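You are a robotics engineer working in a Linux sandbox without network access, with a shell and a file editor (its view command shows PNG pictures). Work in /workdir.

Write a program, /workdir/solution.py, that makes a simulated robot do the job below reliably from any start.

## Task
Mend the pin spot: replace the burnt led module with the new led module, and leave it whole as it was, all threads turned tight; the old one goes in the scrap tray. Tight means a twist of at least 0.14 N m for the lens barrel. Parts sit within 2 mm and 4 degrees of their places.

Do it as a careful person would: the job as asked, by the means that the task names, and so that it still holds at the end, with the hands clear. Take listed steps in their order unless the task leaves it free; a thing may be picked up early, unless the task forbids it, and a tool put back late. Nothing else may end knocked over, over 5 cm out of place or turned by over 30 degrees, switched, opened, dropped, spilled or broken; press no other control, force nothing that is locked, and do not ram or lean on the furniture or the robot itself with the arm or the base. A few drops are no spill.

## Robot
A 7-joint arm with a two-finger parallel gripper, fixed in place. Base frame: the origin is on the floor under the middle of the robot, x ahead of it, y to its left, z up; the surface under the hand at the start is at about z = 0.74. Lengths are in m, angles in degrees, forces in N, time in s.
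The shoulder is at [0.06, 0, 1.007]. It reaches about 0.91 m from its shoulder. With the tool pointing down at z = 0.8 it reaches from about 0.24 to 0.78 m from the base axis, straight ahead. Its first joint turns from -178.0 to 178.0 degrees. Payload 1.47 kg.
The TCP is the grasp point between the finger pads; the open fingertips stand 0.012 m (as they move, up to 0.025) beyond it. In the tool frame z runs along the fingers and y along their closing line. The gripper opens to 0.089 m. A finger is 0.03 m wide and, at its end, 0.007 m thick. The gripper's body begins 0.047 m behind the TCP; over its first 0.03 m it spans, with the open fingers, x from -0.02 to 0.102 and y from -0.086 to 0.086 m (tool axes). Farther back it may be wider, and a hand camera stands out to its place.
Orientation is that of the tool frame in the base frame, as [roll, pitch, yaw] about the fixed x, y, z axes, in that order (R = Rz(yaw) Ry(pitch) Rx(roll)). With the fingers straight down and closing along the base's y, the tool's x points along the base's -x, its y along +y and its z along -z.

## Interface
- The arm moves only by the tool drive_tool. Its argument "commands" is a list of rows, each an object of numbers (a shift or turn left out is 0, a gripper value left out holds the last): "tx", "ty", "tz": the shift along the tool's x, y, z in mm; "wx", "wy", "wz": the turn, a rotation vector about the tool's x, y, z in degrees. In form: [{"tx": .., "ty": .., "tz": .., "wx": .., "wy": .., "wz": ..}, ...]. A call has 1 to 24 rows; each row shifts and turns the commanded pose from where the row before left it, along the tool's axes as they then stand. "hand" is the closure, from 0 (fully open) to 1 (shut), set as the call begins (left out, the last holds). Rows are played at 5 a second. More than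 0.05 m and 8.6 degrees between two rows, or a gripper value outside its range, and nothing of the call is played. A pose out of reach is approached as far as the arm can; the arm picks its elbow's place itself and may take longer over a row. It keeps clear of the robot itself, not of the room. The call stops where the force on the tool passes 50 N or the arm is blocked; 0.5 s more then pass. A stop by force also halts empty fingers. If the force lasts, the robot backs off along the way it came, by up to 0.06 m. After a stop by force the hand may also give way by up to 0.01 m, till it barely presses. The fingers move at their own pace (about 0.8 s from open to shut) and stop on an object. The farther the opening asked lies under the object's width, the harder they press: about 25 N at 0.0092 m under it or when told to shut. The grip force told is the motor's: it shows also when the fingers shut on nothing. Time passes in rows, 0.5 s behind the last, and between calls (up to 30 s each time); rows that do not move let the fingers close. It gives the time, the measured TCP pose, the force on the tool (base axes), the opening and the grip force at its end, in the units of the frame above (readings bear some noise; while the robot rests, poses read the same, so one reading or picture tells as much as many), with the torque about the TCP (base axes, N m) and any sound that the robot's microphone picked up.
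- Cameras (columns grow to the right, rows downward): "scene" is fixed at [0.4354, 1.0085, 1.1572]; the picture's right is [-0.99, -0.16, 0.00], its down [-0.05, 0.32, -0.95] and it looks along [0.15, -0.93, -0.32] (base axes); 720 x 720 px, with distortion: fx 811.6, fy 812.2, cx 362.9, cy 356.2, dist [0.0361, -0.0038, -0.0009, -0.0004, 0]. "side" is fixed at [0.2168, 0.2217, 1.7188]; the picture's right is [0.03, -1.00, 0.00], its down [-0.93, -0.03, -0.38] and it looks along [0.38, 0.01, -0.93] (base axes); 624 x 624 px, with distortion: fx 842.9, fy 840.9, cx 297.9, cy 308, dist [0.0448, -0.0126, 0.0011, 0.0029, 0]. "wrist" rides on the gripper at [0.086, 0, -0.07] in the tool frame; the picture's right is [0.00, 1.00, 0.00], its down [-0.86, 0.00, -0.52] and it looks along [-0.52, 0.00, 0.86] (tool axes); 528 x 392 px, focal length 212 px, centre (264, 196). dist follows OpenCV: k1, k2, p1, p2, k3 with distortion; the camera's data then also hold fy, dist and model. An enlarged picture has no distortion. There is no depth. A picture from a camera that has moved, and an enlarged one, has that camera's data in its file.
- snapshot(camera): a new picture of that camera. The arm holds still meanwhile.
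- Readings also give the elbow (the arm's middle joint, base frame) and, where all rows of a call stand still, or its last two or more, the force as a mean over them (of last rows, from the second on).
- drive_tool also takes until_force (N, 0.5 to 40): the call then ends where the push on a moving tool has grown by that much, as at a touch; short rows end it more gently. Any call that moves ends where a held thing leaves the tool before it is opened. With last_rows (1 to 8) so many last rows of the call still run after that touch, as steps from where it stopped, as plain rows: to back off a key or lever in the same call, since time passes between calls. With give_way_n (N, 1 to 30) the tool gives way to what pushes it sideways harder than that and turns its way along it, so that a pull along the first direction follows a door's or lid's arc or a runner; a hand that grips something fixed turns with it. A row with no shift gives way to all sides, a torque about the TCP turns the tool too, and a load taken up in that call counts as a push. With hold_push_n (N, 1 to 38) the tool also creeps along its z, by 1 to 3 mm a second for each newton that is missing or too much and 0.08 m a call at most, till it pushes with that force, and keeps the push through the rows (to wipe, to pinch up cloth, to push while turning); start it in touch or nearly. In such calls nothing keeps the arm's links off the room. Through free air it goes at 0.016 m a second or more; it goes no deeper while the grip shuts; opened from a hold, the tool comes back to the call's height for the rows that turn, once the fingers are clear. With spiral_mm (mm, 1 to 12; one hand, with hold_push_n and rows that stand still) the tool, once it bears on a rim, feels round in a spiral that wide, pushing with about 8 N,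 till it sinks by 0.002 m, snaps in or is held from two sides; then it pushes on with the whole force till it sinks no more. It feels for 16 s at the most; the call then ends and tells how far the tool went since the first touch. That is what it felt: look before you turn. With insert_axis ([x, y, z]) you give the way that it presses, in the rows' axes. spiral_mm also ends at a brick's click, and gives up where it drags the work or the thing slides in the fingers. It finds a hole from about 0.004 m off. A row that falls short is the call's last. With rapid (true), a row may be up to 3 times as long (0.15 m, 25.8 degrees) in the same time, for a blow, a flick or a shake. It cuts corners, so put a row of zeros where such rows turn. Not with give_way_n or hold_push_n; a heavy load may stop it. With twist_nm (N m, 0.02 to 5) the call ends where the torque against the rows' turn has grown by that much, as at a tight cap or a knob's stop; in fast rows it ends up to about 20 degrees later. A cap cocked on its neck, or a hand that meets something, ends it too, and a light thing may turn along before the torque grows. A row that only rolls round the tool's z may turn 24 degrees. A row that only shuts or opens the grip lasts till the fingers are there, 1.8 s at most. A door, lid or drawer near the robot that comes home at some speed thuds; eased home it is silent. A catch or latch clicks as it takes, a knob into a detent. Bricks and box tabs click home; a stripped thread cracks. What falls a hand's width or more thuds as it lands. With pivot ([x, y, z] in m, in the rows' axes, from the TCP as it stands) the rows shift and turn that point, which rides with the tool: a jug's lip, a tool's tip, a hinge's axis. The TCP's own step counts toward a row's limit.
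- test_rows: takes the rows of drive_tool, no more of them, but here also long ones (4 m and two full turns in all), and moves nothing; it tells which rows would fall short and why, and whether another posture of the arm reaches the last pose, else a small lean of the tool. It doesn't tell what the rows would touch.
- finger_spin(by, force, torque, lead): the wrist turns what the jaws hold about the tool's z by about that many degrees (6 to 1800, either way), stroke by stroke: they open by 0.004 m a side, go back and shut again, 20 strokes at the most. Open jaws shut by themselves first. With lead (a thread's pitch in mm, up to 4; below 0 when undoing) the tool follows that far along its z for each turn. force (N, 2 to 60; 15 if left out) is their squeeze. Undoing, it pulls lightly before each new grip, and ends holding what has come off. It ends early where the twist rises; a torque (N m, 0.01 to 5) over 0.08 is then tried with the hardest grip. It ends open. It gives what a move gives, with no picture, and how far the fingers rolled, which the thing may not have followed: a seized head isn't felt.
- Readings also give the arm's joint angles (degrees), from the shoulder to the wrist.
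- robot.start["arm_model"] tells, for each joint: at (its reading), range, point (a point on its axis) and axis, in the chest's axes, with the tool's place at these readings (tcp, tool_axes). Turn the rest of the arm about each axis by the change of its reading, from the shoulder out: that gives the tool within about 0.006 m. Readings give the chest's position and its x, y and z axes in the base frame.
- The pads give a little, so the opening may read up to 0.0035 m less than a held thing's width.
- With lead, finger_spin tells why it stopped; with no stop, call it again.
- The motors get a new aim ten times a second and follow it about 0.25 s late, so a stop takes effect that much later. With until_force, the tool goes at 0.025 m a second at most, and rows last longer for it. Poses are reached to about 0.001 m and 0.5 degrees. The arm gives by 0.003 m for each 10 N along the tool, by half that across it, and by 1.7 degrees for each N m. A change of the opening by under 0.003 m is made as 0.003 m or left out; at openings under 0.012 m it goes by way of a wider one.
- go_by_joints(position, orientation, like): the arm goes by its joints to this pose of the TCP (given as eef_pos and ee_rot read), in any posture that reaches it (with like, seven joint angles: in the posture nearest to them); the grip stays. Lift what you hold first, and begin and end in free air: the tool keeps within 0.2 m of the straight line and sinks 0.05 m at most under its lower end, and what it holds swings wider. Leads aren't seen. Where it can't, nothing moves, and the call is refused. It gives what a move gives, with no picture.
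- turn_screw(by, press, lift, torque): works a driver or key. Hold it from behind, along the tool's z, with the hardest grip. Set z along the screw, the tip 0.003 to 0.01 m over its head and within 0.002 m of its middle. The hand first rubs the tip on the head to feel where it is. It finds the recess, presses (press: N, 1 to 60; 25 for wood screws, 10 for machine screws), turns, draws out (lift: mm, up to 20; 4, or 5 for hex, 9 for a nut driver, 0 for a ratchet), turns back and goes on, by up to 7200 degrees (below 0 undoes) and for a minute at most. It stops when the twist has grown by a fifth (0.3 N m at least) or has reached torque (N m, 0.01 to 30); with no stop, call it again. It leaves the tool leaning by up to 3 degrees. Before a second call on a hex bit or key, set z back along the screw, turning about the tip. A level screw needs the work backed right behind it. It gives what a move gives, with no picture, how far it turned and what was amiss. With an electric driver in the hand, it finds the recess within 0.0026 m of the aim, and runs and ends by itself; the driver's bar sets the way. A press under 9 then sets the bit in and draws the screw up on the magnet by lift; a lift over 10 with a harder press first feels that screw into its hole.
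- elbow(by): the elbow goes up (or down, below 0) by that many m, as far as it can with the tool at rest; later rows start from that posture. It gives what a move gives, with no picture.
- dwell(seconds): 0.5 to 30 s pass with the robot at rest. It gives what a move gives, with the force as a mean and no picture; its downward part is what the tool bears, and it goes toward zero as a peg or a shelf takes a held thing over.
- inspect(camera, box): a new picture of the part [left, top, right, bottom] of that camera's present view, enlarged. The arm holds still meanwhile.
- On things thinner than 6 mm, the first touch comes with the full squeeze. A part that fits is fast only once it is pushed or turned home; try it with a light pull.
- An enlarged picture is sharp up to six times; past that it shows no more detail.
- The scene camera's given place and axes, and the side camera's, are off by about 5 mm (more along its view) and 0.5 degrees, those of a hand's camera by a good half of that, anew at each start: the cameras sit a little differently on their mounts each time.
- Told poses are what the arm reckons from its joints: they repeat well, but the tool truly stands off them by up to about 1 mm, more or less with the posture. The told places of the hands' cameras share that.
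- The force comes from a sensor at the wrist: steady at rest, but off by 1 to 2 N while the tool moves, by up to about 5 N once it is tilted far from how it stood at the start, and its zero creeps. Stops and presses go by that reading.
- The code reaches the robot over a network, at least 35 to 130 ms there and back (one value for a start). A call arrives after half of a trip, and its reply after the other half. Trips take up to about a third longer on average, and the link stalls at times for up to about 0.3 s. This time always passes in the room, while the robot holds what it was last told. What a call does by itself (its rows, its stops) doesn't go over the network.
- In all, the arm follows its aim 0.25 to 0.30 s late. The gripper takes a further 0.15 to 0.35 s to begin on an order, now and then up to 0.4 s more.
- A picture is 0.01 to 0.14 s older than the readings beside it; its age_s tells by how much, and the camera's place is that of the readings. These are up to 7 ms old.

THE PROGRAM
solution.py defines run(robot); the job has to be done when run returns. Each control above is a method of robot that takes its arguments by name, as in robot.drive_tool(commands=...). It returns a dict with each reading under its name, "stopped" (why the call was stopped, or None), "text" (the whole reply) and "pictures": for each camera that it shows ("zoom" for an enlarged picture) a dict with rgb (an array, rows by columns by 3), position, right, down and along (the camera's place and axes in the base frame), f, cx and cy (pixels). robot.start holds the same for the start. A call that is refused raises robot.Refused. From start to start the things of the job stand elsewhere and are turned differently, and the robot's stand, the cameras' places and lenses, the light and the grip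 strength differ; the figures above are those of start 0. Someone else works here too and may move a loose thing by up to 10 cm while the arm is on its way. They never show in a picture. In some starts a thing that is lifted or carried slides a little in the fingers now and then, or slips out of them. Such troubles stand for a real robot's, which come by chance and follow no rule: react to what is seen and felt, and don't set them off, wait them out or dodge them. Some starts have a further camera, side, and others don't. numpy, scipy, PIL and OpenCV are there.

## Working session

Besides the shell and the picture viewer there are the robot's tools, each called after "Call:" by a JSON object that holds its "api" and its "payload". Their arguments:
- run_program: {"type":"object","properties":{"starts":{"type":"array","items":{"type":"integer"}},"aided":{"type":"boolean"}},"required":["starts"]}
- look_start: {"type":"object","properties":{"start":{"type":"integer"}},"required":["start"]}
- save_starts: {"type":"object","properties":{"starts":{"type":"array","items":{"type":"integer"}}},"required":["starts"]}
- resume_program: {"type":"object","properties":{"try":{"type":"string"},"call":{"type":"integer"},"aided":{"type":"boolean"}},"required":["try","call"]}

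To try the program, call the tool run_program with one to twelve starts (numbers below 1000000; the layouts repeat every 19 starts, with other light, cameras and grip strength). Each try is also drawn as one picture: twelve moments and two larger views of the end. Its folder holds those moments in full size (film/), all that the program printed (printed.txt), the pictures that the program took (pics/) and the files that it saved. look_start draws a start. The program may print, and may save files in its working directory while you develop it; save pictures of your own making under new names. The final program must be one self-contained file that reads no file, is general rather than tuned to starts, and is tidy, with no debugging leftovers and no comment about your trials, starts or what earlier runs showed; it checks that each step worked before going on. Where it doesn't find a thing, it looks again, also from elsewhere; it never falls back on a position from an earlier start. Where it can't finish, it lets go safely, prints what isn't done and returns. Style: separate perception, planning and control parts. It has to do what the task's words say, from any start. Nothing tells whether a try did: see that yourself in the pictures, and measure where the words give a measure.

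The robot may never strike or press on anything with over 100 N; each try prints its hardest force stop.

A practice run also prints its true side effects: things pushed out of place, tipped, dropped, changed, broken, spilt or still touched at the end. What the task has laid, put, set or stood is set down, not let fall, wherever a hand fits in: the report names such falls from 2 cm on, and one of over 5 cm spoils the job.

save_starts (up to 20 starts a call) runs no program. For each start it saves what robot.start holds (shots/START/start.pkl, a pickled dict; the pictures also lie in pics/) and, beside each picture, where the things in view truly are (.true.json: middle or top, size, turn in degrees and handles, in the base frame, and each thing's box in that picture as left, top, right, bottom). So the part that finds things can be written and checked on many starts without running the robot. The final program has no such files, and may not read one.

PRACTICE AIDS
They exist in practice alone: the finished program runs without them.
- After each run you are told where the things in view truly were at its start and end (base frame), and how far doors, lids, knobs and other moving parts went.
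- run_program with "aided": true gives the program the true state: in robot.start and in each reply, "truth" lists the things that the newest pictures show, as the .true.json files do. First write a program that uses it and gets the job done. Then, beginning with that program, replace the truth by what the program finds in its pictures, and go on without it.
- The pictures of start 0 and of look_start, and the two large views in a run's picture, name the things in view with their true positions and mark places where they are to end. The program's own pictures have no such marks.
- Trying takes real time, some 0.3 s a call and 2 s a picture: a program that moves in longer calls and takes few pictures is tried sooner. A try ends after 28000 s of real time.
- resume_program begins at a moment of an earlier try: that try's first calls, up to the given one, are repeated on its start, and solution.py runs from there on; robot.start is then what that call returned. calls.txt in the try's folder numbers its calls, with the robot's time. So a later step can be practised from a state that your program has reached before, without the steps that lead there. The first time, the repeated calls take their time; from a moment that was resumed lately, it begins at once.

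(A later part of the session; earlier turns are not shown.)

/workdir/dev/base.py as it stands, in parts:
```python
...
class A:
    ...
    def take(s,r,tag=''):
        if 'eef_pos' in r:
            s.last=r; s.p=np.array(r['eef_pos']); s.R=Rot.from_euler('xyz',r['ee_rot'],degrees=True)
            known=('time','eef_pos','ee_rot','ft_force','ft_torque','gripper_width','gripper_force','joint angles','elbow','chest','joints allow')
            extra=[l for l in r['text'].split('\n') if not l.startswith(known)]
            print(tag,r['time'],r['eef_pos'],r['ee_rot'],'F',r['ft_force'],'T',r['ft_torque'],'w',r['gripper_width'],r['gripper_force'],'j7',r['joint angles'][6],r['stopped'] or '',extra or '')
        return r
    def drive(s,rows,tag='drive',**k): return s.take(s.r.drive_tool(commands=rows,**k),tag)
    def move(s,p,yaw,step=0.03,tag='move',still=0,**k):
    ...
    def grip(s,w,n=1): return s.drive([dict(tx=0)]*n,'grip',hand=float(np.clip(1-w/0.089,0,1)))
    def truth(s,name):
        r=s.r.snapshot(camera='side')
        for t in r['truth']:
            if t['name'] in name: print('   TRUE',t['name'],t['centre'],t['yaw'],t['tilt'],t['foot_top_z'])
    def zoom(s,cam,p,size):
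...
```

View /workdir/v/a.png

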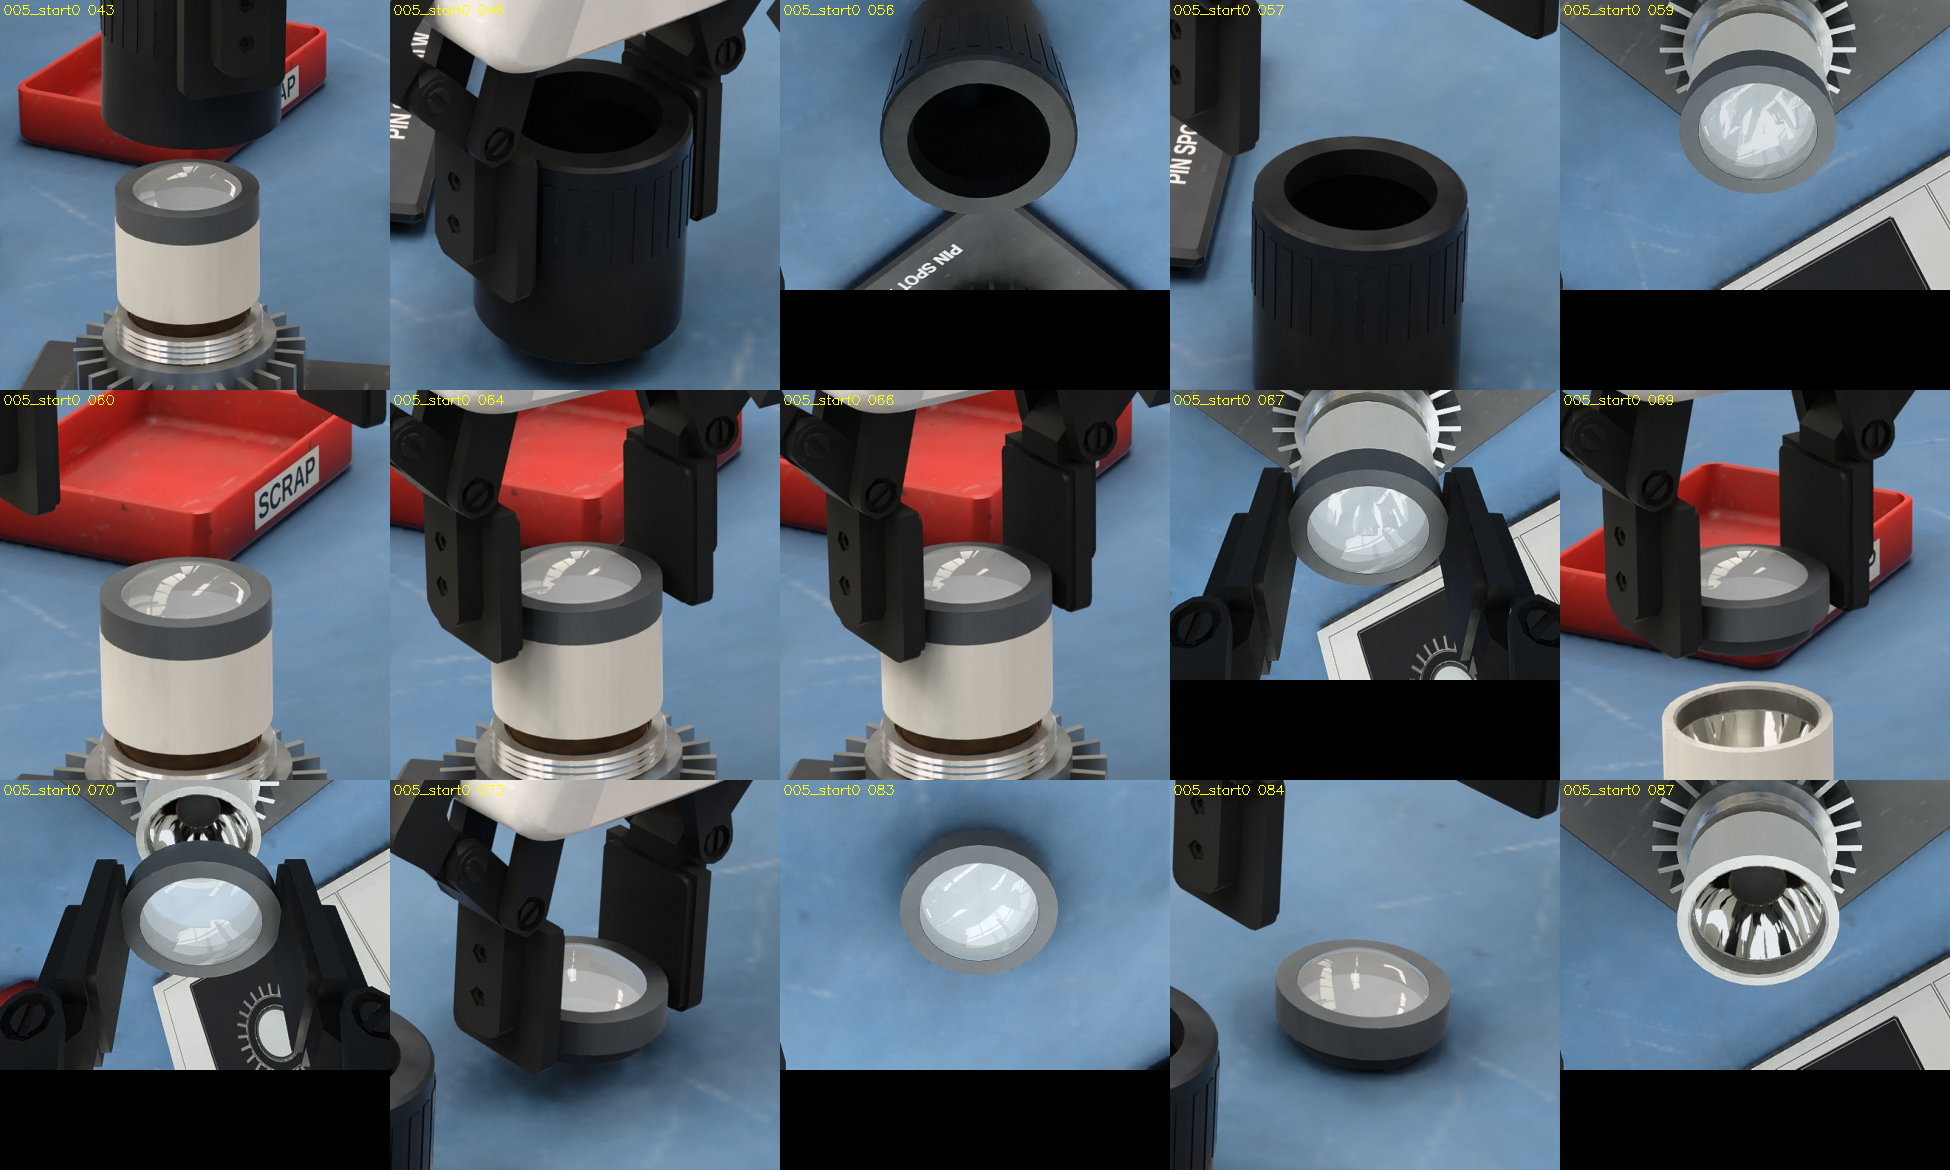

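View /workdir/v/b.png

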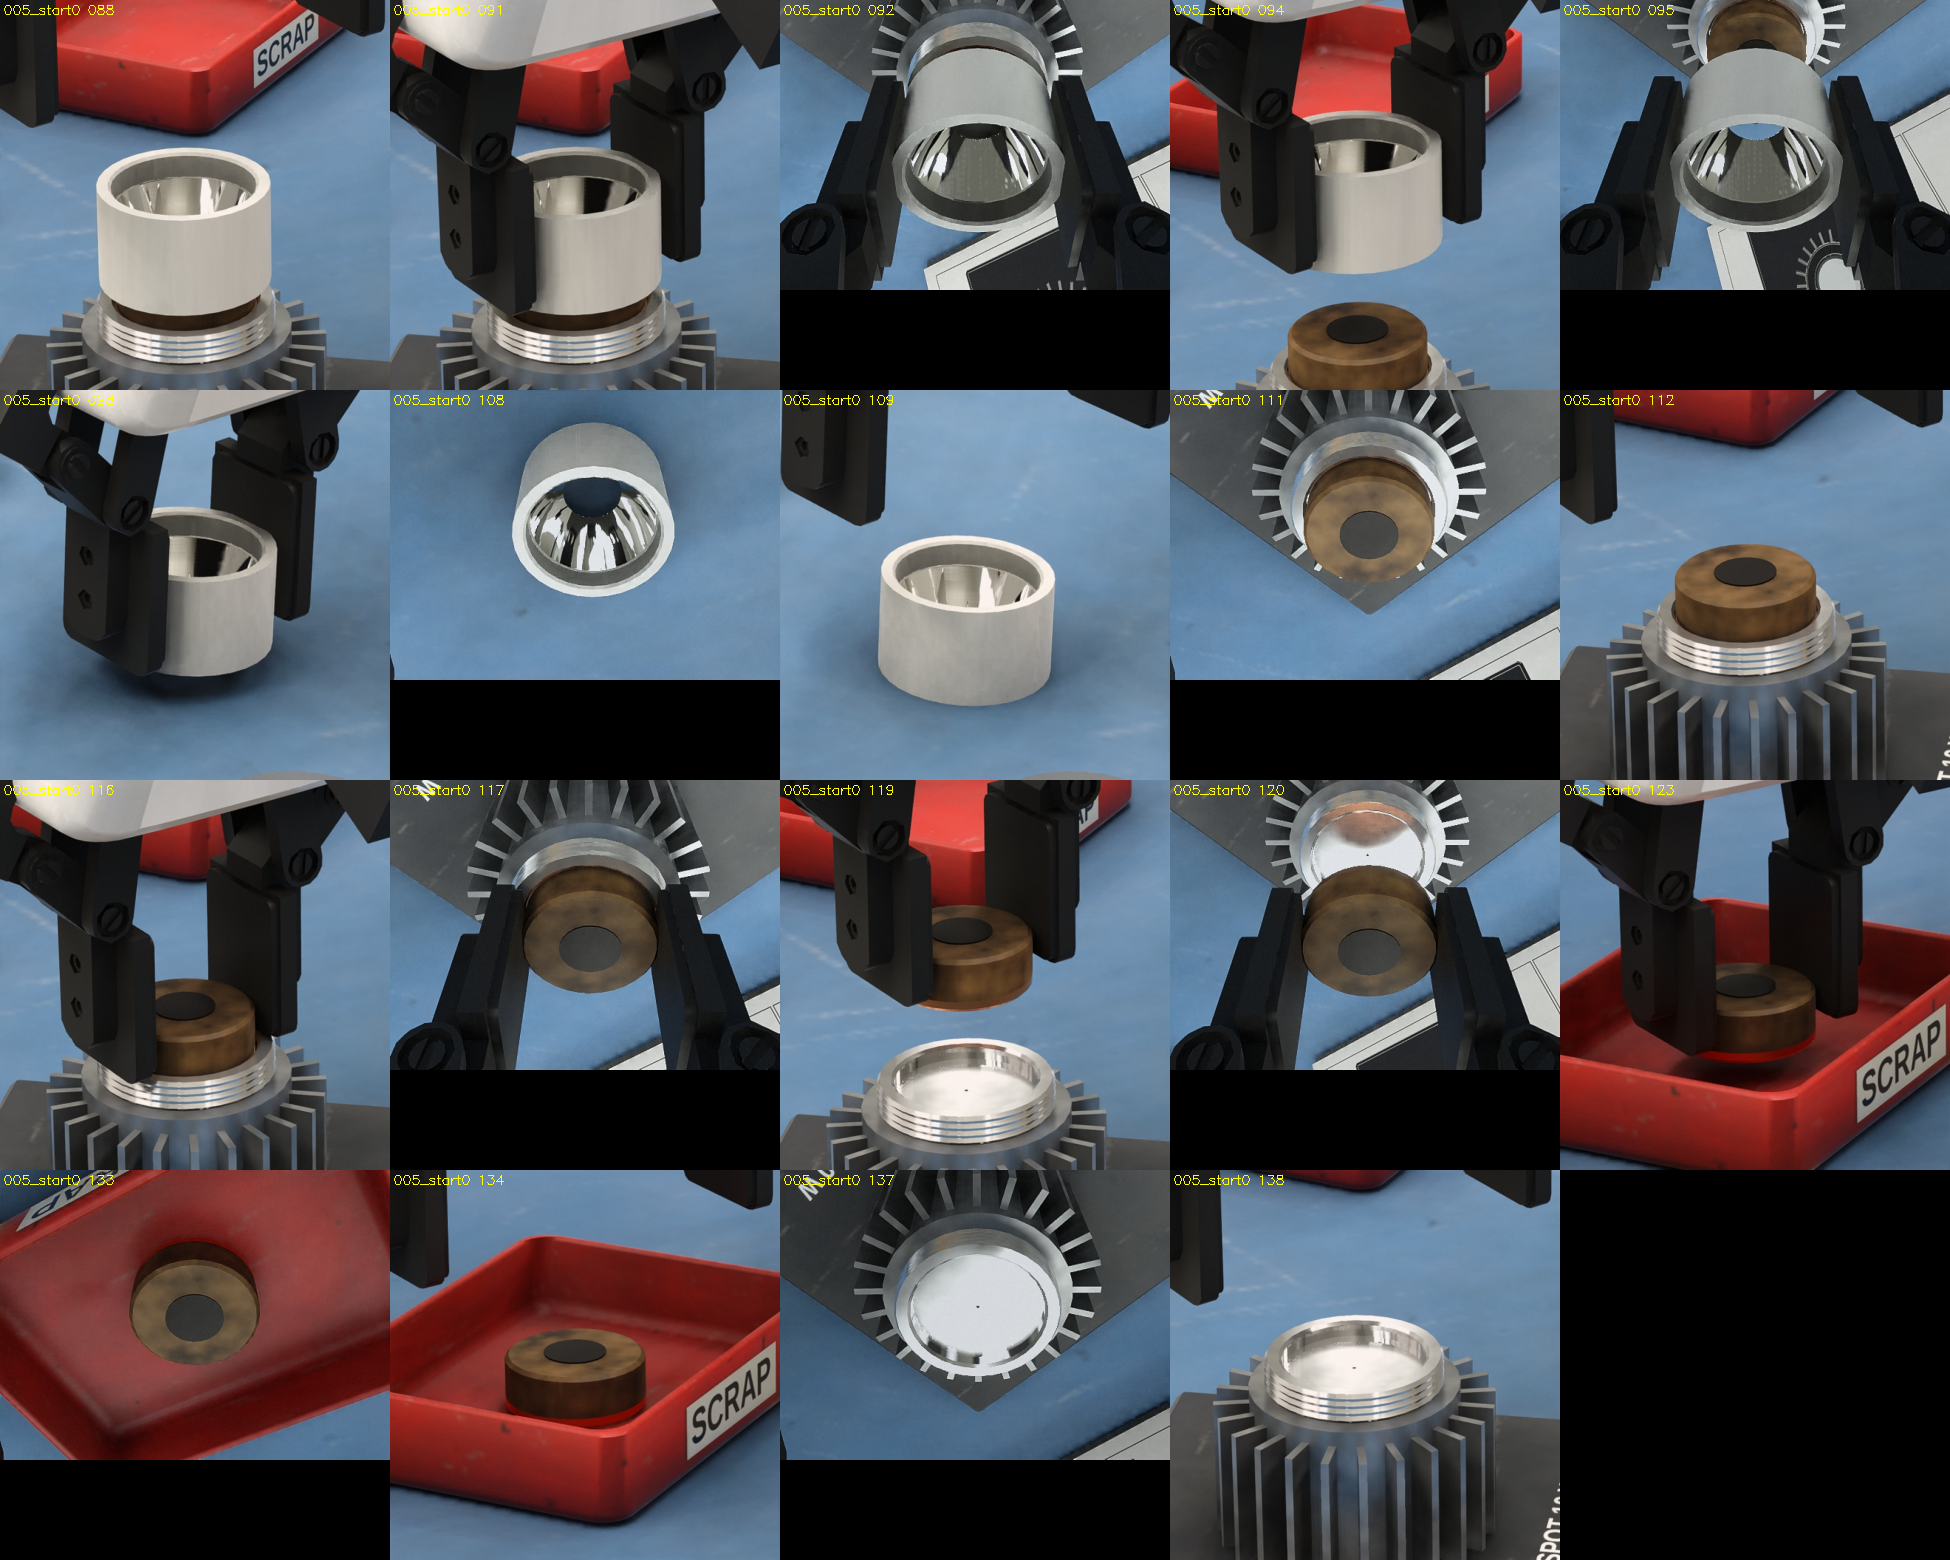

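```bash
cd /workdir; tail -2 runs/005_start0/calls.txt; sed -i 's/r\[.stopped.\] or .., *extra or ..)/(r["stopped"] or "")[:40],[e[:150] for e in extra if not e.startswith("stopped in")] or "")/' dev/base.py; cat dev/base.py - > solution.py <<'EOF'
def run(robot):
    a=A(robot)
    L=np.array([0.59,0.3,0])
    Z=lambda z,dx=0,dy=0:L+[dx,dy,z]
    def pick(p,z,w):
        a.move([p[0],p[1],0.9],135,hand=1-(w+0.02)/0.089)
        a.move([p[0],p[1],z],135); a.grip(0.02)
    def probe(z0,offs,zc):
        a.move([a.p[0],a.p[1],zc],135)
        a.move(Z(zc),135)
        for dx in offs:
            print('OFFSET',dx)
            a.move(Z(z0+0.001,dx/1000),135)
            a.drive([dict(tz=2)]*int((z0-zend+0.004)/0.002),until_force=4)
            a.drive([dict(tz=0)]*3)
            if dx!=0: a.move([a.p[0],a.p[1],z0+0.001],135)
    pick([0.529,0.096],0.769,0.036)
    zend=0.823; probe(0.83,[3,2,1.3,0.7,0],0.86)
    a.truth(['new led module','pin spot body']); a.grip(0.05);a.truth(['new led module']); a.move(Z(0.87),135)
    pick([0.451,0.201],0.766,0.044)
    zend=0.83; probe(0.837,[3,2,1.3,0.7,0],0.86)
    a.truth(['reflector cup','new led module','pin spot body']); a.grip(0.06);a.truth(['reflector cup']); a.move(Z(0.88),135)
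    pick([0.42,0.3],0.767,0.044)
    zend=0.851; probe(0.86,[3,2,1.3,0.7,0],0.88)
    a.truth(['reflector cup','mounted lens','new led module','pin spot body']); a.grip(0.06);a.truth(['mounted lens']); a.move(Z(0.9),135)
    pick([0.48,0.4],0.779,0.054)
    a.move([0.48,0.4,0.9],135); a.move(Z(0.9),135)
    a.move(Z(0.886),135)
    for i in range(6):
        r=a.drive([dict(tz=2.5)]*4,until_force=4)
        if r['stopped']: break
    a.drive([dict(tz=0)]*3)
    a.truth(['reflector cup','mounted lens','new led module','pin spot body','lens barrel'])
    a.zoom('scene',Z(0.82),0.12)
    for i in range(4):
        r=a.take(robot.finger_spin(by=540,force=20,lead=2,torque=0.22),'spin')
        a.truth(['lens barrel','pin spot body'])
        if r['stopped']: break
    a.zoom('scene',Z(0.82),0.12)
    a.move(Z(0.9),135)
EOF
```

```text
120 230.8 s inspect
121 230.9 s inspect
```

Call:
{"api": "resume_program", "payload": {"try": "005_start0", "call": 119, "aided": true}}

```text
start 0: the program ran to its end; ended at 351 s after 101 calls; force stops 0; side effects: none; picture: runs/006_start0/film.png
truly, at the start (base frame, m): new led module middle [0.529, 0.096, 0.747], turned -49.0 degrees; reflector cup middle [0.59, 0.3, 0.817], turned -90.0 degrees; mounted lens middle [0.59, 0.3, 0.834], turned -90.0 degrees; lens barrel middle [0.59, 0.3, 0.819], turned -90.0 degrees; burnt led module middle [0.59, 0.3, 0.801], turned -90.0 degrees; scrap top [0.658, 0.006, 0.744], turned -106.0 degrees; scrap tray middle [0.658, 0.006, 0.752], turned -106.0 degrees
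truly, at the end (base frame, m): new led module middle [0.59, 0.3, 0.801], turned -46.0 degrees; reflector cup middle [0.59, 0.299, 0.817], turned -91.0 degrees; mounted lens middle [0.59, 0.299, 0.834], turned -91.0 degrees; lens barrel middle [0.481, 0.403, 0.768], turned 90.0 degrees; burnt led module middle [0.658, 0.005, 0.751], turned -91.0 degrees; scrap top [0.658, 0.006, 0.744], turned -106.0 degrees; pin spot body middle [0.59, 0.3, 0.769], turned -90.0 degrees; pin spot leaflet middle [0.816, 0.338, 0.873], turned -94.0 degrees; scrap tray middle [0.658, 0.006, 0.752], turned -106.0 degrees
 -0.4, 135.0] F [-0.6, 0.4, -0.3] T [-0.08, -0.1, 0.0] w 0.0596 0.1 j7 -93.5  ['mean force: [-0.44, 0.46, 0.49]']
   TRUE mounted lens [0.59, 0.299, 0.834] -90.0 0 [0.824, 0.844]
move 331.6 [0.5892, 0.3007, 0.8999] [179.9, 0.3, 135.1] F [-0.4, 0.5, -0.6] T [-0.07, -0.05, 0.0] w 0.0596 0.1 j7 -94.3  
move 333.3 [0.4809, 0.4, 0.8997] [-180.0, 0.3, 134.8] F [-0.3, 0.8, 0.0] T [-0.12, -0.05, 0.0] w 0.0736 0.0 j7 -79.5  
move 335.1 [0.4793, 0.4007, 0.7784] [-179.9, -0.3, 134.9] F [-0.5, 0.7, 0.1] T [-0.12, -0.08, 0.0] w 0.0736 0.1 j7 -75.6  
grip 337.1 [0.4794, 0.4007, 0.7787] [180.0, -0.3, 134.9] F [-0.9, 0.5, 0.4] T [-0.07, -0.12, 0.0] w 0.052 24.8 j7 -75.6  ['mean force: [-0.71, 0.51, 0.33]']
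move 338.7 [0.4799, 0.3994, 0.9001] [180.0, -0.3, 134.9] F [-0.4, 0.1, -0.2] T [-0.04, -0.06, 0.0] w 0.02 0.1 j7 -80.1 stopped in row 5: the held thing left th 
move 340.4 [0.5898, 0.3004, 0.8992] [-179.9, -0.4, 135.0] F [-0.5, 0.4, 0.3] T [-0.09, -0.07, -0.01] w 0.02 0.1 j7 -94.7  
move 341.2 [0.59, 0.2996, 0.8868] [179.9, 0.4, 134.9] F [-0.6, 0.3, 0.0] T [-0.06, -0.1, 0.0] w 0.02 0.1 j7 -93.9  
drive 342.7 [0.5902, 0.2996, 0.877] [-180.0, 0.4, 134.9] F [-0.5, 0.7, 0.0] T [-0.12, -0.08, 0.0] w 0.02 0.1 j7 -93.6  
drive 344.1 [0.5901, 0.2999, 0.8668] [-180.0, 0.4, 134.9] F [-0.6, 0.1, 0.0] T [-0.04, -0.07, 0.01] w 0.02 0.0 j7 -93.4  
drive 345.3 [0.5905, 0.2999, 0.8666] [-180.0, 0.4, 134.9] F [-0.4, 0.7, 0.5] T [-0.14, -0.03, 0.01] w 0.02 0.0 j7 -93.4 stopped in row 3: the force on the tool  
drive 346.6 [0.5904, 0.2999, 0.8666] [179.9, 0.4, 134.9] F [-0.6, 0.6, 0.4] T [-0.13, -0.06, 0.0] w 0.02 0.0 j7 -93.4  ['mean force: [-0.4, 0.62, 0.36]']
   TRUE new led module [0.59, 0.3, 0.801] -45.0 0 [0.794, 0.808]
   TRUE reflector cup [0.59, 0.3, 0.817] -90.0 0 [0.804, 0.83]
   TRUE mounted lens [0.591, 0.299, 0.834] -90.0 0 [0.824, 0.844]
   TRUE lens barrel [0.481, 0.403, 0.768] 90.0 0 [0.74, 0.795]
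   TRUE pin spot body [0.59, 0.3, 0.769] -90.0 0 [0.74, 0.798]
spin 349.4 [0.5902, 0.2992, 0.868] [-180.0, 0.4, 134.9] F [-0.4, 0.4, -0.1] T [-0.06, -0.06, 0.0] w 0.0 20.3 j7 -93.4 the jaws are shut, and hold nothing ['mean force: [-0.14, 0.76, 1.27]', 'fingers rolled: 0.0', 'strokes: 0', 'stopped: the jaws are shut, and hold nothing']
   TRUE lens barrel [0.481, 0.403, 0.768] 90.0 0 [0.74, 0.795]
   TRUE pin spot body [0.59, 0.3, 0.769] -90.0 0 [0.74, 0.798]
move 350.8 [0.5898, 0.3003, 0.8999] [-179.9, 0.1, 134.9] F [-0.4, 0.1, -0.3] T [-0.03, -0.06, 0.0] w 0.0 20.6 j7 -94.4
```

```bash
cd /workdir; cut -c1-150 runs/006_start0/printed.txt | grep -v "^move" | sed 's/stopped in row/STOP/; s/T \[[^]]*\]//' | head -64
```

```text
start 230.9 [0.5904, 0.3001, 0.8422] [180.0, 0.2, 134.9] F [0.1, 0.3, -0.2]  w 0.0888 0.0 j7 -92.9  ['mean force: [-0.21, 0.7, -0.
grip 236.2 [0.528, 0.0968, 0.7693] [-179.8, 0.0, 135.0] F [-0.5, 0.3, 0.1]  w 0.036 24.9 j7 -110.8  ['mean force: [-0.39, 0.34, 
OFFSET 3
drive 242.5 [0.5932, 0.3008, 0.8271] [179.8, -0.3, 135.0] F [-0.3, 0.1, 0.4]  w 0.036 24.8 j7 -93.1 STOP 5: the force 
drive 243.7 [0.5923, 0.3006, 0.8272] [179.8, -0.3, 135.0] F [-0.2, 0.2, -0.1]  w 0.036 24.9 j7 -93.0  ['mean force: [-0.21, 0.18
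OFFSET 2
drive 247.0 [0.5921, 0.2999, 0.8272] [-179.9, 0.2, 135.0] F [-0.9, -0.1, 0.5]  w 0.036 25.0 j7 -92.8 STOP 5: the force
drive 248.2 [0.5921, 0.2999, 0.8272] [-179.9, 0.2, 135.0] F [-0.7, -0.1, 0.2]  w 0.036 24.7 j7 -92.8  ['mean force: [-0.8, -0.04
OFFSET 1.3
drive 251.6 [0.5919, 0.2997, 0.8272] [179.9, 0.4, 135.0] F [-0.4, 0.3, 0.7]  w 0.036 24.8 j7 -92.6 STOP 5: the force on
drive 252.8 [0.5911, 0.2998, 0.8271] [179.9, 0.4, 135.0] F [-0.2, 0.2, 0.4]  w 0.036 25.2 j7 -92.5  ['mean force: [-0.24, 0.25, 0
OFFSET 0.7
drive 255.9 [0.5909, 0.3008, 0.827] [180.0, 0.3, 135.1] F [0.0, -0.1, 0.4]  w 0.036 25.2 j7 -92.7 STOP 4: the force on the
drive 257.1 [0.5909, 0.3008, 0.827] [180.0, 0.3, 135.1] F [-0.1, -0.2, 0.4]  w 0.036 24.6 j7 -92.7  ['mean force: [-0.09, -0.11, 0.3
OFFSET 0
drive 260.3 [0.5907, 0.3004, 0.8273] [-179.8, -0.4, 135.1] F [-0.4, 0.1, 0.2]  w 0.036 25.2 j7 -93.3 STOP 4: the force 
drive 261.5 [0.5908, 0.3004, 0.8273] [-179.8, -0.4, 135.1] F [-0.3, 0.1, 0.1]  w 0.036 24.7 j7 -93.3  ['mean force: [-0.37, 0.06,
   TRUE new led module [0.591, 0.299, 0.805] -49.0 0 [0.798, 0.812]
   TRUE pin spot body [0.59, 0.3, 0.769] -90.0 0 [0.74, 0.798]
grip 262.9 [0.5908, 0.3004, 0.8273] [-179.8, -0.4, 135.1] F [-0.2, 0.1, -0.1]  w 0.0496 0.1 j7 -93.3  ['mean force: [-0.26, -0.01
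   TRUE new led module [0.59, 0.3, 0.801] -46.0 0 [0.794, 0.808]
grip 269.6 [0.4508, 0.2017, 0.766] [179.8, 0.0, 135.1] F [-0.2, 0.1, 0.0]  w 0.0423 25.3 j7 -94.9  ['mean force: [-0.18, 0.13, 0.
OFFSET 3
drive 275.3 [0.5932, 0.301, 0.8337] [-179.8, 0.2, 135.1] F [-0.2, -0.1, 0.6]  w 0.0423 25.7 j7 -92.8 STOP 5: the force o
drive 276.6 [0.5932, 0.3009, 0.8338] [-179.8, 0.3, 135.1] F [-0.5, 0.1, 0.0]  w 0.0423 24.7 j7 -92.8  ['mean force: [-0.43, 0.06,
OFFSET 2
drive 279.7 [0.5926, 0.3003, 0.8338] [179.9, -0.2, 135.1] F [-0.2, 0.5, 0.7]  w 0.0423 25.2 j7 -93.1 STOP 4: the force 
drive 281.0 [0.5926, 0.3002, 0.8338] [179.9, -0.2, 135.1] F [-0.4, 0.1, 0.4]  w 0.0423 24.7 j7 -93.1  ['mean force: [-0.26, 0.22,
OFFSET 1.3
drive 284.1 [0.5911, 0.3001, 0.8338] [-179.8, 0.2, 135.1] F [-0.6, 0.1, 0.5]  w 0.0423 24.7 j7 -92.7 STOP 4: the force o
drive 285.4 [0.5911, 0.3001, 0.8339] [-179.8, 0.2, 135.1] F [-0.4, -0.1, 0.2]  w 0.0423 24.5 j7 -92.7  ['mean force: [-0.38, -0.04,
OFFSET 0.7
drive 288.8 [0.5903, 0.3004, 0.8324] [179.9, -0.2, 134.6] F [-0.5, 0.0, -0.1]  w 0.0423 25.0 j7 -92.5 STOP 5: the forc
drive 290.0 [0.5904, 0.3005, 0.8327] [179.9, -0.2, 134.6] F [-0.6, -0.1, -0.1]  w 0.0423 24.6 j7 -92.5  ['mean force: [-0.46, -0.1,
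OFFSET 0
drive 293.4 [0.5909, 0.2997, 0.8337] [179.9, -0.2, 135.1] F [-0.6, 0.0, 0.5]  w 0.0423 24.8 j7 -93.1 STOP 5: the force 
drive 294.6 [0.5908, 0.2999, 0.8335] [179.9, -0.2, 135.1] F [-0.6, 0.2, -0.1]  w 0.0423 24.8 j7 -93.1  ['mean force: [-0.59, 0.08
   TRUE new led module [0.59, 0.3, 0.801] -46.0 0 [0.794, 0.808]
   TRUE reflector cup [0.591, 0.3, 0.821] -90.0 0 [0.808, 0.834]
   TRUE pin spot body [0.59, 0.3, 0.769] -90.0 0 [0.74, 0.798]
grip 296.0 [0.5908, 0.2999, 0.8335] [179.9, -0.2, 135.1] F [-0.6, 0.1, 0.0]  w 0.06 0.1 j7 -93.1  ['mean force: [-0.62, 0.25, 0.0
   TRUE reflector cup [0.59, 0.3, 0.817] -90.0 0 [0.804, 0.83]
grip 302.8 [0.4192, 0.3006, 0.768] [-179.9, -0.1, 135.1] F [-0.1, 0.4, 0.1]  w 0.044 24.7 j7 -79.8  ['mean force: [-0.17, 0.41, 0
OFFSET 3
drive 308.7 [0.5938, 0.2997, 0.8574] [179.8, 0.0, 135.1] F [-0.4, 0.3, 0.8]  w 0.044 24.5 j7 -93.7 STOP 5: the force on
drive 310.0 [0.5927, 0.2994, 0.8578] [179.8, 0.0, 135.1] F [-0.3, 0.2, 0.3]  w 0.044 25.2 j7 -93.6  ['mean force: [-0.27, 0.02, 0
OFFSET 2
drive 313.2 [0.5923, 0.2999, 0.8578] [-179.9, -0.3, 135.1] F [0.2, 0.2, 1.3]  w 0.044 24.4 j7 -93.7 STOP 5: the force
drive 314.5 [0.5922, 0.2999, 0.8578] [-179.8, -0.3, 135.1] F [0.1, 0.2, 1.1]  w 0.044 25.4 j7 -93.7  ['mean force: [0.01, 0.17, 1
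OFFSET 1.3
drive 317.8 [0.592, 0.3, 0.8573] [179.5, 0.2, 135.0] F [-0.3, 0.2, 0.5]  w 0.044 24.4 j7 -93.3 STOP 5: the force on the
drive 319.1 [0.5921, 0.3001, 0.8575] [179.9, -0.1, 135.0] F [-0.4, 0.0, 0.3]  w 0.044 24.2 j7 -93.5  ['mean force: [-0.36, 0.12, 
OFFSET 0.7
drive 322.9 [0.5908, 0.3008, 0.8523] [-179.8, 0.3, 135.0] F [-0.5, 0.5, 0.8]  w 0.044 24.8 j7 -93.0 STOP 6: the force 
drive 324.1 [0.5908, 0.3008, 0.8523] [-179.8, 0.3, 135.0] F [-0.6, 0.3, 0.4]  w 0.044 24.9 j7 -93.0  ['mean force: [-0.57, 0.34, 
OFFSET 0
drive 327.7 [0.5907, 0.3005, 0.8517] [179.7, -0.1, 135.0] F [-0.9, 0.2, 3.0]  w 0.044 24.7 j7 -93.3  
drive 328.9 [0.5907, 0.3005, 0.8517] [179.7, -0.1, 135.0] F [-1.0, 0.2, 3.0]  w 0.044 24.5 j7 -93.3  ['mean force: [-0.9, 0.22, 2.96
   TRUE new led module [0.59, 0.3, 0.801] -45.0 1 [0.794, 0.808]
   TRUE reflector cup [0.591, 0.3, 0.817] -90.0 1 [0.804, 0.831]
   TRUE mounted lens [0.591, 0.3, 0.834] -90.0 1 [0.824, 0.845]
   TRUE pin spot body [0.59, 0.3, 0.769] -90.0 0 [0.74, 0.798]
grip 330.5 [0.5901, 0.2995, 0.8499] [-179.9, -0.4, 135.0] F [-0.6, 0.4, -0.3]  w 0.0596 0.1 j7 -93.5  ['mean force: [-0.44, 0.46, 
   TRUE mounted lens [0.59, 0.299, 0.834] -90.0 0 [0.824, 0.844]
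```

```bash
cd /workdir; grep -A1 "left th" runs/006_start0/printed.txt | cut -c1-400; cat dev/base.py - > solution.py <<'EOF'
def run(robot):
    a=A(robot)
    L=np.array([0.59,0.3,0])
    Z=lambda z,dx=0,dy=0:L+[dx,dy,z]
    def where(name):
        return [t for t in robot.snapshot(camera='wrist')['truth'] if t['name']==name][0]['centre']
    def pick(name,p,z,w):
        for i in range(3):
            a.move([p[0],p[1],0.9],135,hand=1-(w+0.02)/0.089)
            p=where(name)
            a.move([p[0],p[1],z],135); a.grip(0.02)
            r=a.drive([dict(tz=-6)]*10); 
            if r['gripper_force']>5: break
            print(r['text']); a.truth([name])
        a.move([p[0],p[1],0.9],135)
    def spiral(z0,dx,dy,f=8):
        a.move(Z(0.9),135)
        a.move(Z(z0,dx,dy),135)
        r=a.drive([dict(tz=0)]*5,hold_push_n=f,spiral_mm=4); print(r['text'].split('chest axes')[1][60:], r['stopped'])
        a.drive([dict(tz=0)]*3)
        a.truth(['reflector cup','mounted lens','new led module'])
    pick('new led module',[0.529,0.096],0.769,0.036)
    spiral(0.829,0.002,0)
    a.grip(0.05); a.move(Z(0.87),135)
    pick('reflector cup',[0.451,0.201],0.766,0.044)
    spiral(0.836,0.001,0.002)
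    a.grip(0.06); a.move(Z(0.88),135)
    pick('mounted lens',[0.42,0.3],0.767,0.044)
    spiral(0.860,-0.001,0.0015)
    a.grip(0.06); a.move(Z(0.9),135)
    pick('lens barrel',[0.48,0.4],0.779,0.054)
    a.move(Z(0.9),135)
    a.move(Z(0.886),135)
    for i in range(6):
        r=a.drive([dict(tz=2.5)]*4,until_force=4)
        if r['stopped']: break
    a.drive([dict(tz=0)]*3)
    a.truth(['reflector cup','mounted lens','new led module','pin spot body','lens barrel'])
    a.zoom('scene',Z(0.82),0.12)
EOF
```

```text
move 338.7 [0.4799, 0.3994, 0.9001] [180.0, -0.3, 134.9] F [-0.4, 0.1, -0.2] T [-0.04, -0.06, 0.0] w 0.02 0.1 j7 -80.1 stopped in row 5: the held thing left th 
move 340.4 [0.5898, 0.3004, 0.8992] [-179.9, -0.4, 135.0] F [-0.5, 0.4, 0.3] T [-0.09, -0.07, -0.01] w 0.02 0.1 j7 -94.7  
```

Call:
{"api": "resume_program", "payload": {"try": "005_start0", "call": 119, "aided": true}}

```text
start 0: the program ran to its end; ended at 348 s after 56 calls; force stops 0; side effects: ps barrel is still touched; picture: runs/007_start0/film.png
truly, at the start (base frame, m): new led module middle [0.529, 0.096, 0.747], turned -49.0 degrees; reflector cup middle [0.59, 0.3, 0.817], turned -90.0 degrees; mounted lens middle [0.59, 0.3, 0.834], turned -90.0 degrees; lens barrel middle [0.59, 0.3, 0.819], turned -90.0 degrees; burnt led module middle [0.59, 0.3, 0.801], turned -90.0 degrees; scrap top [0.658, 0.006, 0.744], turned -106.0 degrees; scrap tray middle [0.658, 0.006, 0.752], turned -106.0 degrees
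truly, at the end (base frame, m): mounted lens middle [0.589, 0.3, 0.834], turned -90.0 degrees; lens barrel middle [0.59, 0.3, 0.825], turned 90.0 degrees; burnt led module middle [0.658, 0.005, 0.751], turned -91.0 degrees; scrap top [0.658, 0.006, 0.744], turned -106.0 degrees; pin spot body middle [0.59, 0.3, 0.769], turned -90.0 degrees; pin spot leaflet middle [0.816, 0.338, 0.873], turned -94.0 degrees; scrap tray middle [0.658, 0.006, 0.752], turned -106.0 degrees
 6.95]']
   TRUE new led module [0.589, 0.3, 0.801] -39.0 1 [0.794, 0.809]
   TRUE reflector cup [0.588, 0.3, 0.817] -88.0 1 [0.804, 0.831]
   TRUE mounted lens [0.587, 0.299, 0.836] -91.0 3 [0.825, 0.848]
grip 326.0 [0.5863, 0.2995, 0.852] [177.7, 0.9, 133.8] F [-0.1, 0.2, -0.4] T [-0.03, -0.01, 0.0] w 0.0604 0.1 j7 -91.1  ['mean force: [0.14, 0.5, -0.09]']
move 327.2 [0.5846, 0.299, 0.8923] [-178.4, -0.5, 135.4] F [-0.4, 0.1, -0.4] T [-0.03, -0.06, -0.01] w 0.0604 0.0 j7 -94.5  
move 328.8 [0.4812, 0.4001, 0.8999] [-179.8, 0.1, 135.0] F [-0.6, 0.3, 0.2] T [-0.06, -0.08, 0.0] w 0.0736 0.0 j7 -79.7  
move 330.6 [0.4792, 0.3999, 0.779] [179.8, -0.1, 135.0] F [-0.7, 0.5, -0.2] T [-0.09, -0.11, 0.0] w 0.0736 0.0 j7 -75.2  
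grip 332.6 [0.4794, 0.4002, 0.779] [179.7, -0.1, 135.0] F [0.0, 0.4, -0.3] T [-0.06, -0.04, 0.0] w 0.052 25.4 j7 -75.2  ['mean force: [-0.17, 0.26, 0.02]']
drive 335.2 [0.4795, 0.3997, 0.8396] [179.7, -0.1, 135.0] F [-0.4, 0.4, -1.1] T [-0.07, -0.06, 0.0] w 0.052 25.3 j7 -77.6  
move 336.5 [0.4805, 0.4002, 0.8993] [-179.8, 0.0, 135.0] F [-0.3, 0.1, -0.7] T [-0.03, -0.05, 0.0] w 0.052 24.7 j7 -79.7  
move 338.2 [0.5899, 0.3001, 0.8993] [180.0, 0.0, 135.0] F [-0.1, 0.3, -0.7] T [-0.06, -0.05, 0.0] w 0.052 24.5 j7 -94.3  
move 339.1 [0.5894, 0.3003, 0.8868] [179.9, 0.1, 134.9] F [-0.6, 0.3, -1.3] T [-0.05, -0.09, 0.0] w 0.052 24.9 j7 -93.9  
drive 340.6 [0.5893, 0.3, 0.8765] [179.9, 0.1, 134.9] F [-0.5, 0.3, -0.8] T [-0.05, -0.08, 0.0] w 0.052 24.5 j7 -93.7  
drive 342.0 [0.5891, 0.2999, 0.8656] [179.9, 0.0, 134.9] F [-0.5, 0.1, -1.1] T [-0.02, -0.07, 0.01] w 0.052 25.0 j7 -93.4  
drive 343.5 [0.5894, 0.2999, 0.8561] [179.9, 0.1, 134.9] F [-0.3, 0.4, -0.8] T [-0.07, -0.04, 0.0] w 0.052 24.6 j7 -93.1  
drive 344.9 [0.5893, 0.2999, 0.8462] [179.9, 0.0, 134.9] F [-0.2, 0.6, -0.6] T [-0.1, -0.03, 0.0] w 0.052 24.8 j7 -92.9  
drive 346.7 [0.5897, 0.3, 0.8363] [179.9, 0.1, 135.0] F [-0.7, 0.4, -0.8] T [-0.04, -0.1, 0.01] w 0.052 25.0 j7 -92.6 stopped in row 4: the force on the tool  
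drive 348.0 [0.5897, 0.3, 0.8363] [179.9, 0.1, 135.0] F [-0.9, 0.2, -1.0] T [-0.04, -0.1, 0.01] w 0.052 24.8 j7 -92.6  ['mean force: [-0.78, 0.31, -1.11]']
   TRUE new led module [0.589, 0.3, 0.801] -39.0 0 [0.794, 0.808]
   TRUE reflector cup [0.589, 0.3, 0.817] -88.0 0 [0.804, 0.83]
   TRUE mounted lens [0.589, 0.3, 0.834] -90.0 0 [0.824, 0.844]
   TRUE lens barrel [0.59, 0.3, 0.825] 90.0 0 [0.797, 0.853]
   TRUE pin spot body [0.59, 0.3, 0.769] -90.0 0 [0.74, 0.798]
```

```bash
cd /workdir; cut -c1-330 runs/007_start0/printed.txt | grep -v "^move" | sed 's/stopped in row/STOP/; s/T \[[^]]*\]//; s/.mean force[^]]*\].//' | head -90
```

```text
start 230.9 [0.5904, 0.3001, 0.8422] [180.0, 0.2, 134.9] F [0.1, 0.3, -0.2]  w 0.0888 0.0 j7 -92.9  []
grip 236.3 [0.5279, 0.0971, 0.7688] [-179.9, 0.0, 134.9] F [-0.2, 0.2, 0.0]  w 0.036 24.6 j7 -110.7  []
drive 238.9 [0.5284, 0.0959, 0.8292] [-179.9, 0.0, 134.9] F [-0.4, 0.2, -0.4]  w 0.036 24.7 j7 -115.5  
drive 254.3 [0.5895, 0.3019, 0.8229] [-179.1, -0.2, 135.8] F [-0.4, -0.3, 0.1]  w 0.036 24.9 j7 -93.1 STOP 5: it sank and bears agai [, 'the tool went since the first touch: [-0.002, 0.0011, -0.0038]']

STOP 5: it sank and bears again, or is held from two sides; the commanded pose is now the measured one stopped in row 5: it sank and bears again, or is held from two sides; the commanded pose is now the measured one
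drive 255.6 [0.5896, 0.3019, 0.8229] [-179.1, -0.3, 135.8] F [-1.0, -0.3, 0.1]  w 0.036 25.0 j7 -93.1  []
   TRUE new led module [0.59, 0.301, 0.801] -48.0 1 [0.794, 0.808]
   TRUE reflector cup [0.451, 0.201, 0.753] -90.0 0 [0.74, 0.766]
   TRUE mounted lens [0.42, 0.3, 0.75] -90.0 0 [0.74, 0.76]
grip 256.9 [0.5896, 0.3019, 0.823] [-179.1, -0.3, 135.8] F [-0.2, 0.5, -0.4]  w 0.0496 0.1 j7 -93.1  []
grip 263.6 [0.4503, 0.2009, 0.7659] [-179.8, 0.0, 134.9] F [-0.6, 0.3, 0.3]  w 0.0423 24.7 j7 -94.3  []
drive 266.2 [0.4504, 0.2015, 0.8265] [-179.8, 0.1, 134.9] F [-0.1, 0.2, -0.4]  w 0.0423 25.1 j7 -101.5  
drive 288.2 [0.5903, 0.2994, 0.8297] [179.8, -0.3, 136.2] F [-5.4, 8.9, 7.4]  w 0.0423 25.2 j7 -93.7  [, 'the tool went since the first touch: [-0.0008, -0.0032, -0.004]']
, 1.0]] None
drive 289.4 [0.5901, 0.2992, 0.8296] [179.8, -0.3, 136.2] F [-5.8, 8.8, 7.3]  w 0.0423 24.6 j7 -93.7  []
   TRUE new led module [0.59, 0.3, 0.801] -44.0 0 [0.794, 0.808]
   TRUE reflector cup [0.591, 0.299, 0.817] -89.0 0 [0.804, 0.83]
   TRUE mounted lens [0.42, 0.3, 0.75] -90.0 0 [0.74, 0.76]
grip 291.4 [0.5907, 0.2995, 0.8297] [179.9, -0.3, 136.2] F [-0.6, 0.2, 0.4]  w 0.06 0.0 j7 -93.8  []
grip 298.1 [0.4197, 0.3009, 0.7673] [179.9, 0.0, 135.1] F [-0.2, 0.0, -0.1]  w 0.044 24.7 j7 -79.1  []
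drive 300.7 [0.4197, 0.3002, 0.8275] [-179.8, -0.2, 135.1] F [-0.2, 0.0, -0.2]  w 0.044 24.8 j7 -85.7  
drive 322.7 [0.5864, 0.2995, 0.8521] [177.8, 0.9, 133.8] F [7.3, 3.9, 6.7]  w 0.044 25.6 j7 -91.1  [, 'the tool went since the first touch: [-0.0032, -0.0021, 0.0007]']
 None
drive 324.0 [0.5862, 0.2996, 0.8522] [177.8, 0.8, 133.8] F [7.4, 3.7, 7.3]  w 0.044 24.9 j7 -91.0  []
   TRUE new led module [0.589, 0.3, 0.801] -39.0 1 [0.794, 0.809]
   TRUE reflector cup [0.588, 0.3, 0.817] -88.0 1 [0.804, 0.831]
   TRUE mounted lens [0.587, 0.299, 0.836] -91.0 3 [0.825, 0.848]
grip 326.0 [0.5863, 0.2995, 0.852] [177.7, 0.9, 133.8] F [-0.1, 0.2, -0.4]  w 0.0604 0.1 j7 -91.1  []
grip 332.6 [0.4794, 0.4002, 0.779] [179.7, -0.1, 135.0] F [0.0, 0.4, -0.3]  w 0.052 25.4 j7 -75.2  []
drive 335.2 [0.4795, 0.3997, 0.8396] [179.7, -0.1, 135.0] F [-0.4, 0.4, -1.1]  w 0.052 25.3 j7 -77.6  
drive 340.6 [0.5893, 0.3, 0.8765] [179.9, 0.1, 134.9] F [-0.5, 0.3, -0.8]  w 0.052 24.5 j7 -93.7  
drive 342.0 [0.5891, 0.2999, 0.8656] [179.9, 0.0, 134.9] F [-0.5, 0.1, -1.1]  w 0.052 25.0 j7 -93.4  
drive 343.5 [0.5894, 0.2999, 0.8561] [179.9, 0.1, 134.9] F [-0.3, 0.4, -0.8]  w 0.052 24.6 j7 -93.1  
drive 344.9 [0.5893, 0.2999, 0.8462] [179.9, 0.0, 134.9] F [-0.2, 0.6, -0.6]  w 0.052 24.8 j7 -92.9  
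drive 346.7 [0.5897, 0.3, 0.8363] [179.9, 0.1, 135.0] F [-0.7, 0.4, -0.8]  w 0.052 25.0 j7 -92.6 STOP 4: the force on the tool  
drive 348.0 [0.5897, 0.3, 0.8363] [179.9, 0.1, 135.0] F [-0.9, 0.2, -1.0]  w 0.052 24.8 j7 -92.6  []
   TRUE new led module [0.589, 0.3, 0.801] -39.0 0 [0.794, 0.808]
   TRUE reflector cup [0.589, 0.3, 0.817] -88.0 0 [0.804, 0.83]
   TRUE mounted lens [0.589, 0.3, 0.834] -90.0 0 [0.824, 0.844]
   TRUE lens barrel [0.59, 0.3, 0.825] 90.0 0 [0.797, 0.853]
   TRUE pin spot body [0.59, 0.3, 0.769] -90.0 0 [0.74, 0.798]
```

```bash
cd /workdir; tail -2 runs/007_start0/calls.txt; cat dev/base.py - > solution.py <<'EOF'
def run(robot):
    a=A(robot)
    L=np.array([0.59,0.3,0])
    Z=lambda z,dx=0,dy=0:L+[dx,dy,z]
    z=a.p[2]-0.001
    a.move(Z(z),135)
    a.drive([dict(wz=10,tz=2*10/360)]*5,twist_nm=0.08)
    a.truth(['lens barrel'])
    for i in range(16):
        a.grip(0.066)
        a.move(Z(a.p[2]),190,tag='back')
        a.grip(0.03)
        r=a.drive([dict(wz=10,tz=2*10/360)]*11,'turn',twist_nm=0.08)
        if i%3==0 or r['stopped']: a.truth(['lens barrel','pin spot body'])
        if r['stopped']: break
    a.drive([dict(tz=0)]*3)
    a.grip(0.066)
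    a.move(Z(a.p[2]),190,tag='back')
    a.grip(0.03)
    for i in range(40):
        r=a.drive([dict(wz=2 if i<20 else 4),dict(wz=0),dict(wz=0)],'tight')
        if i%4==3: a.truth(['lens barrel','pin spot body'])
EOF
```

```text
174 348.1 s snapshot
175 348.2 s inspect
```

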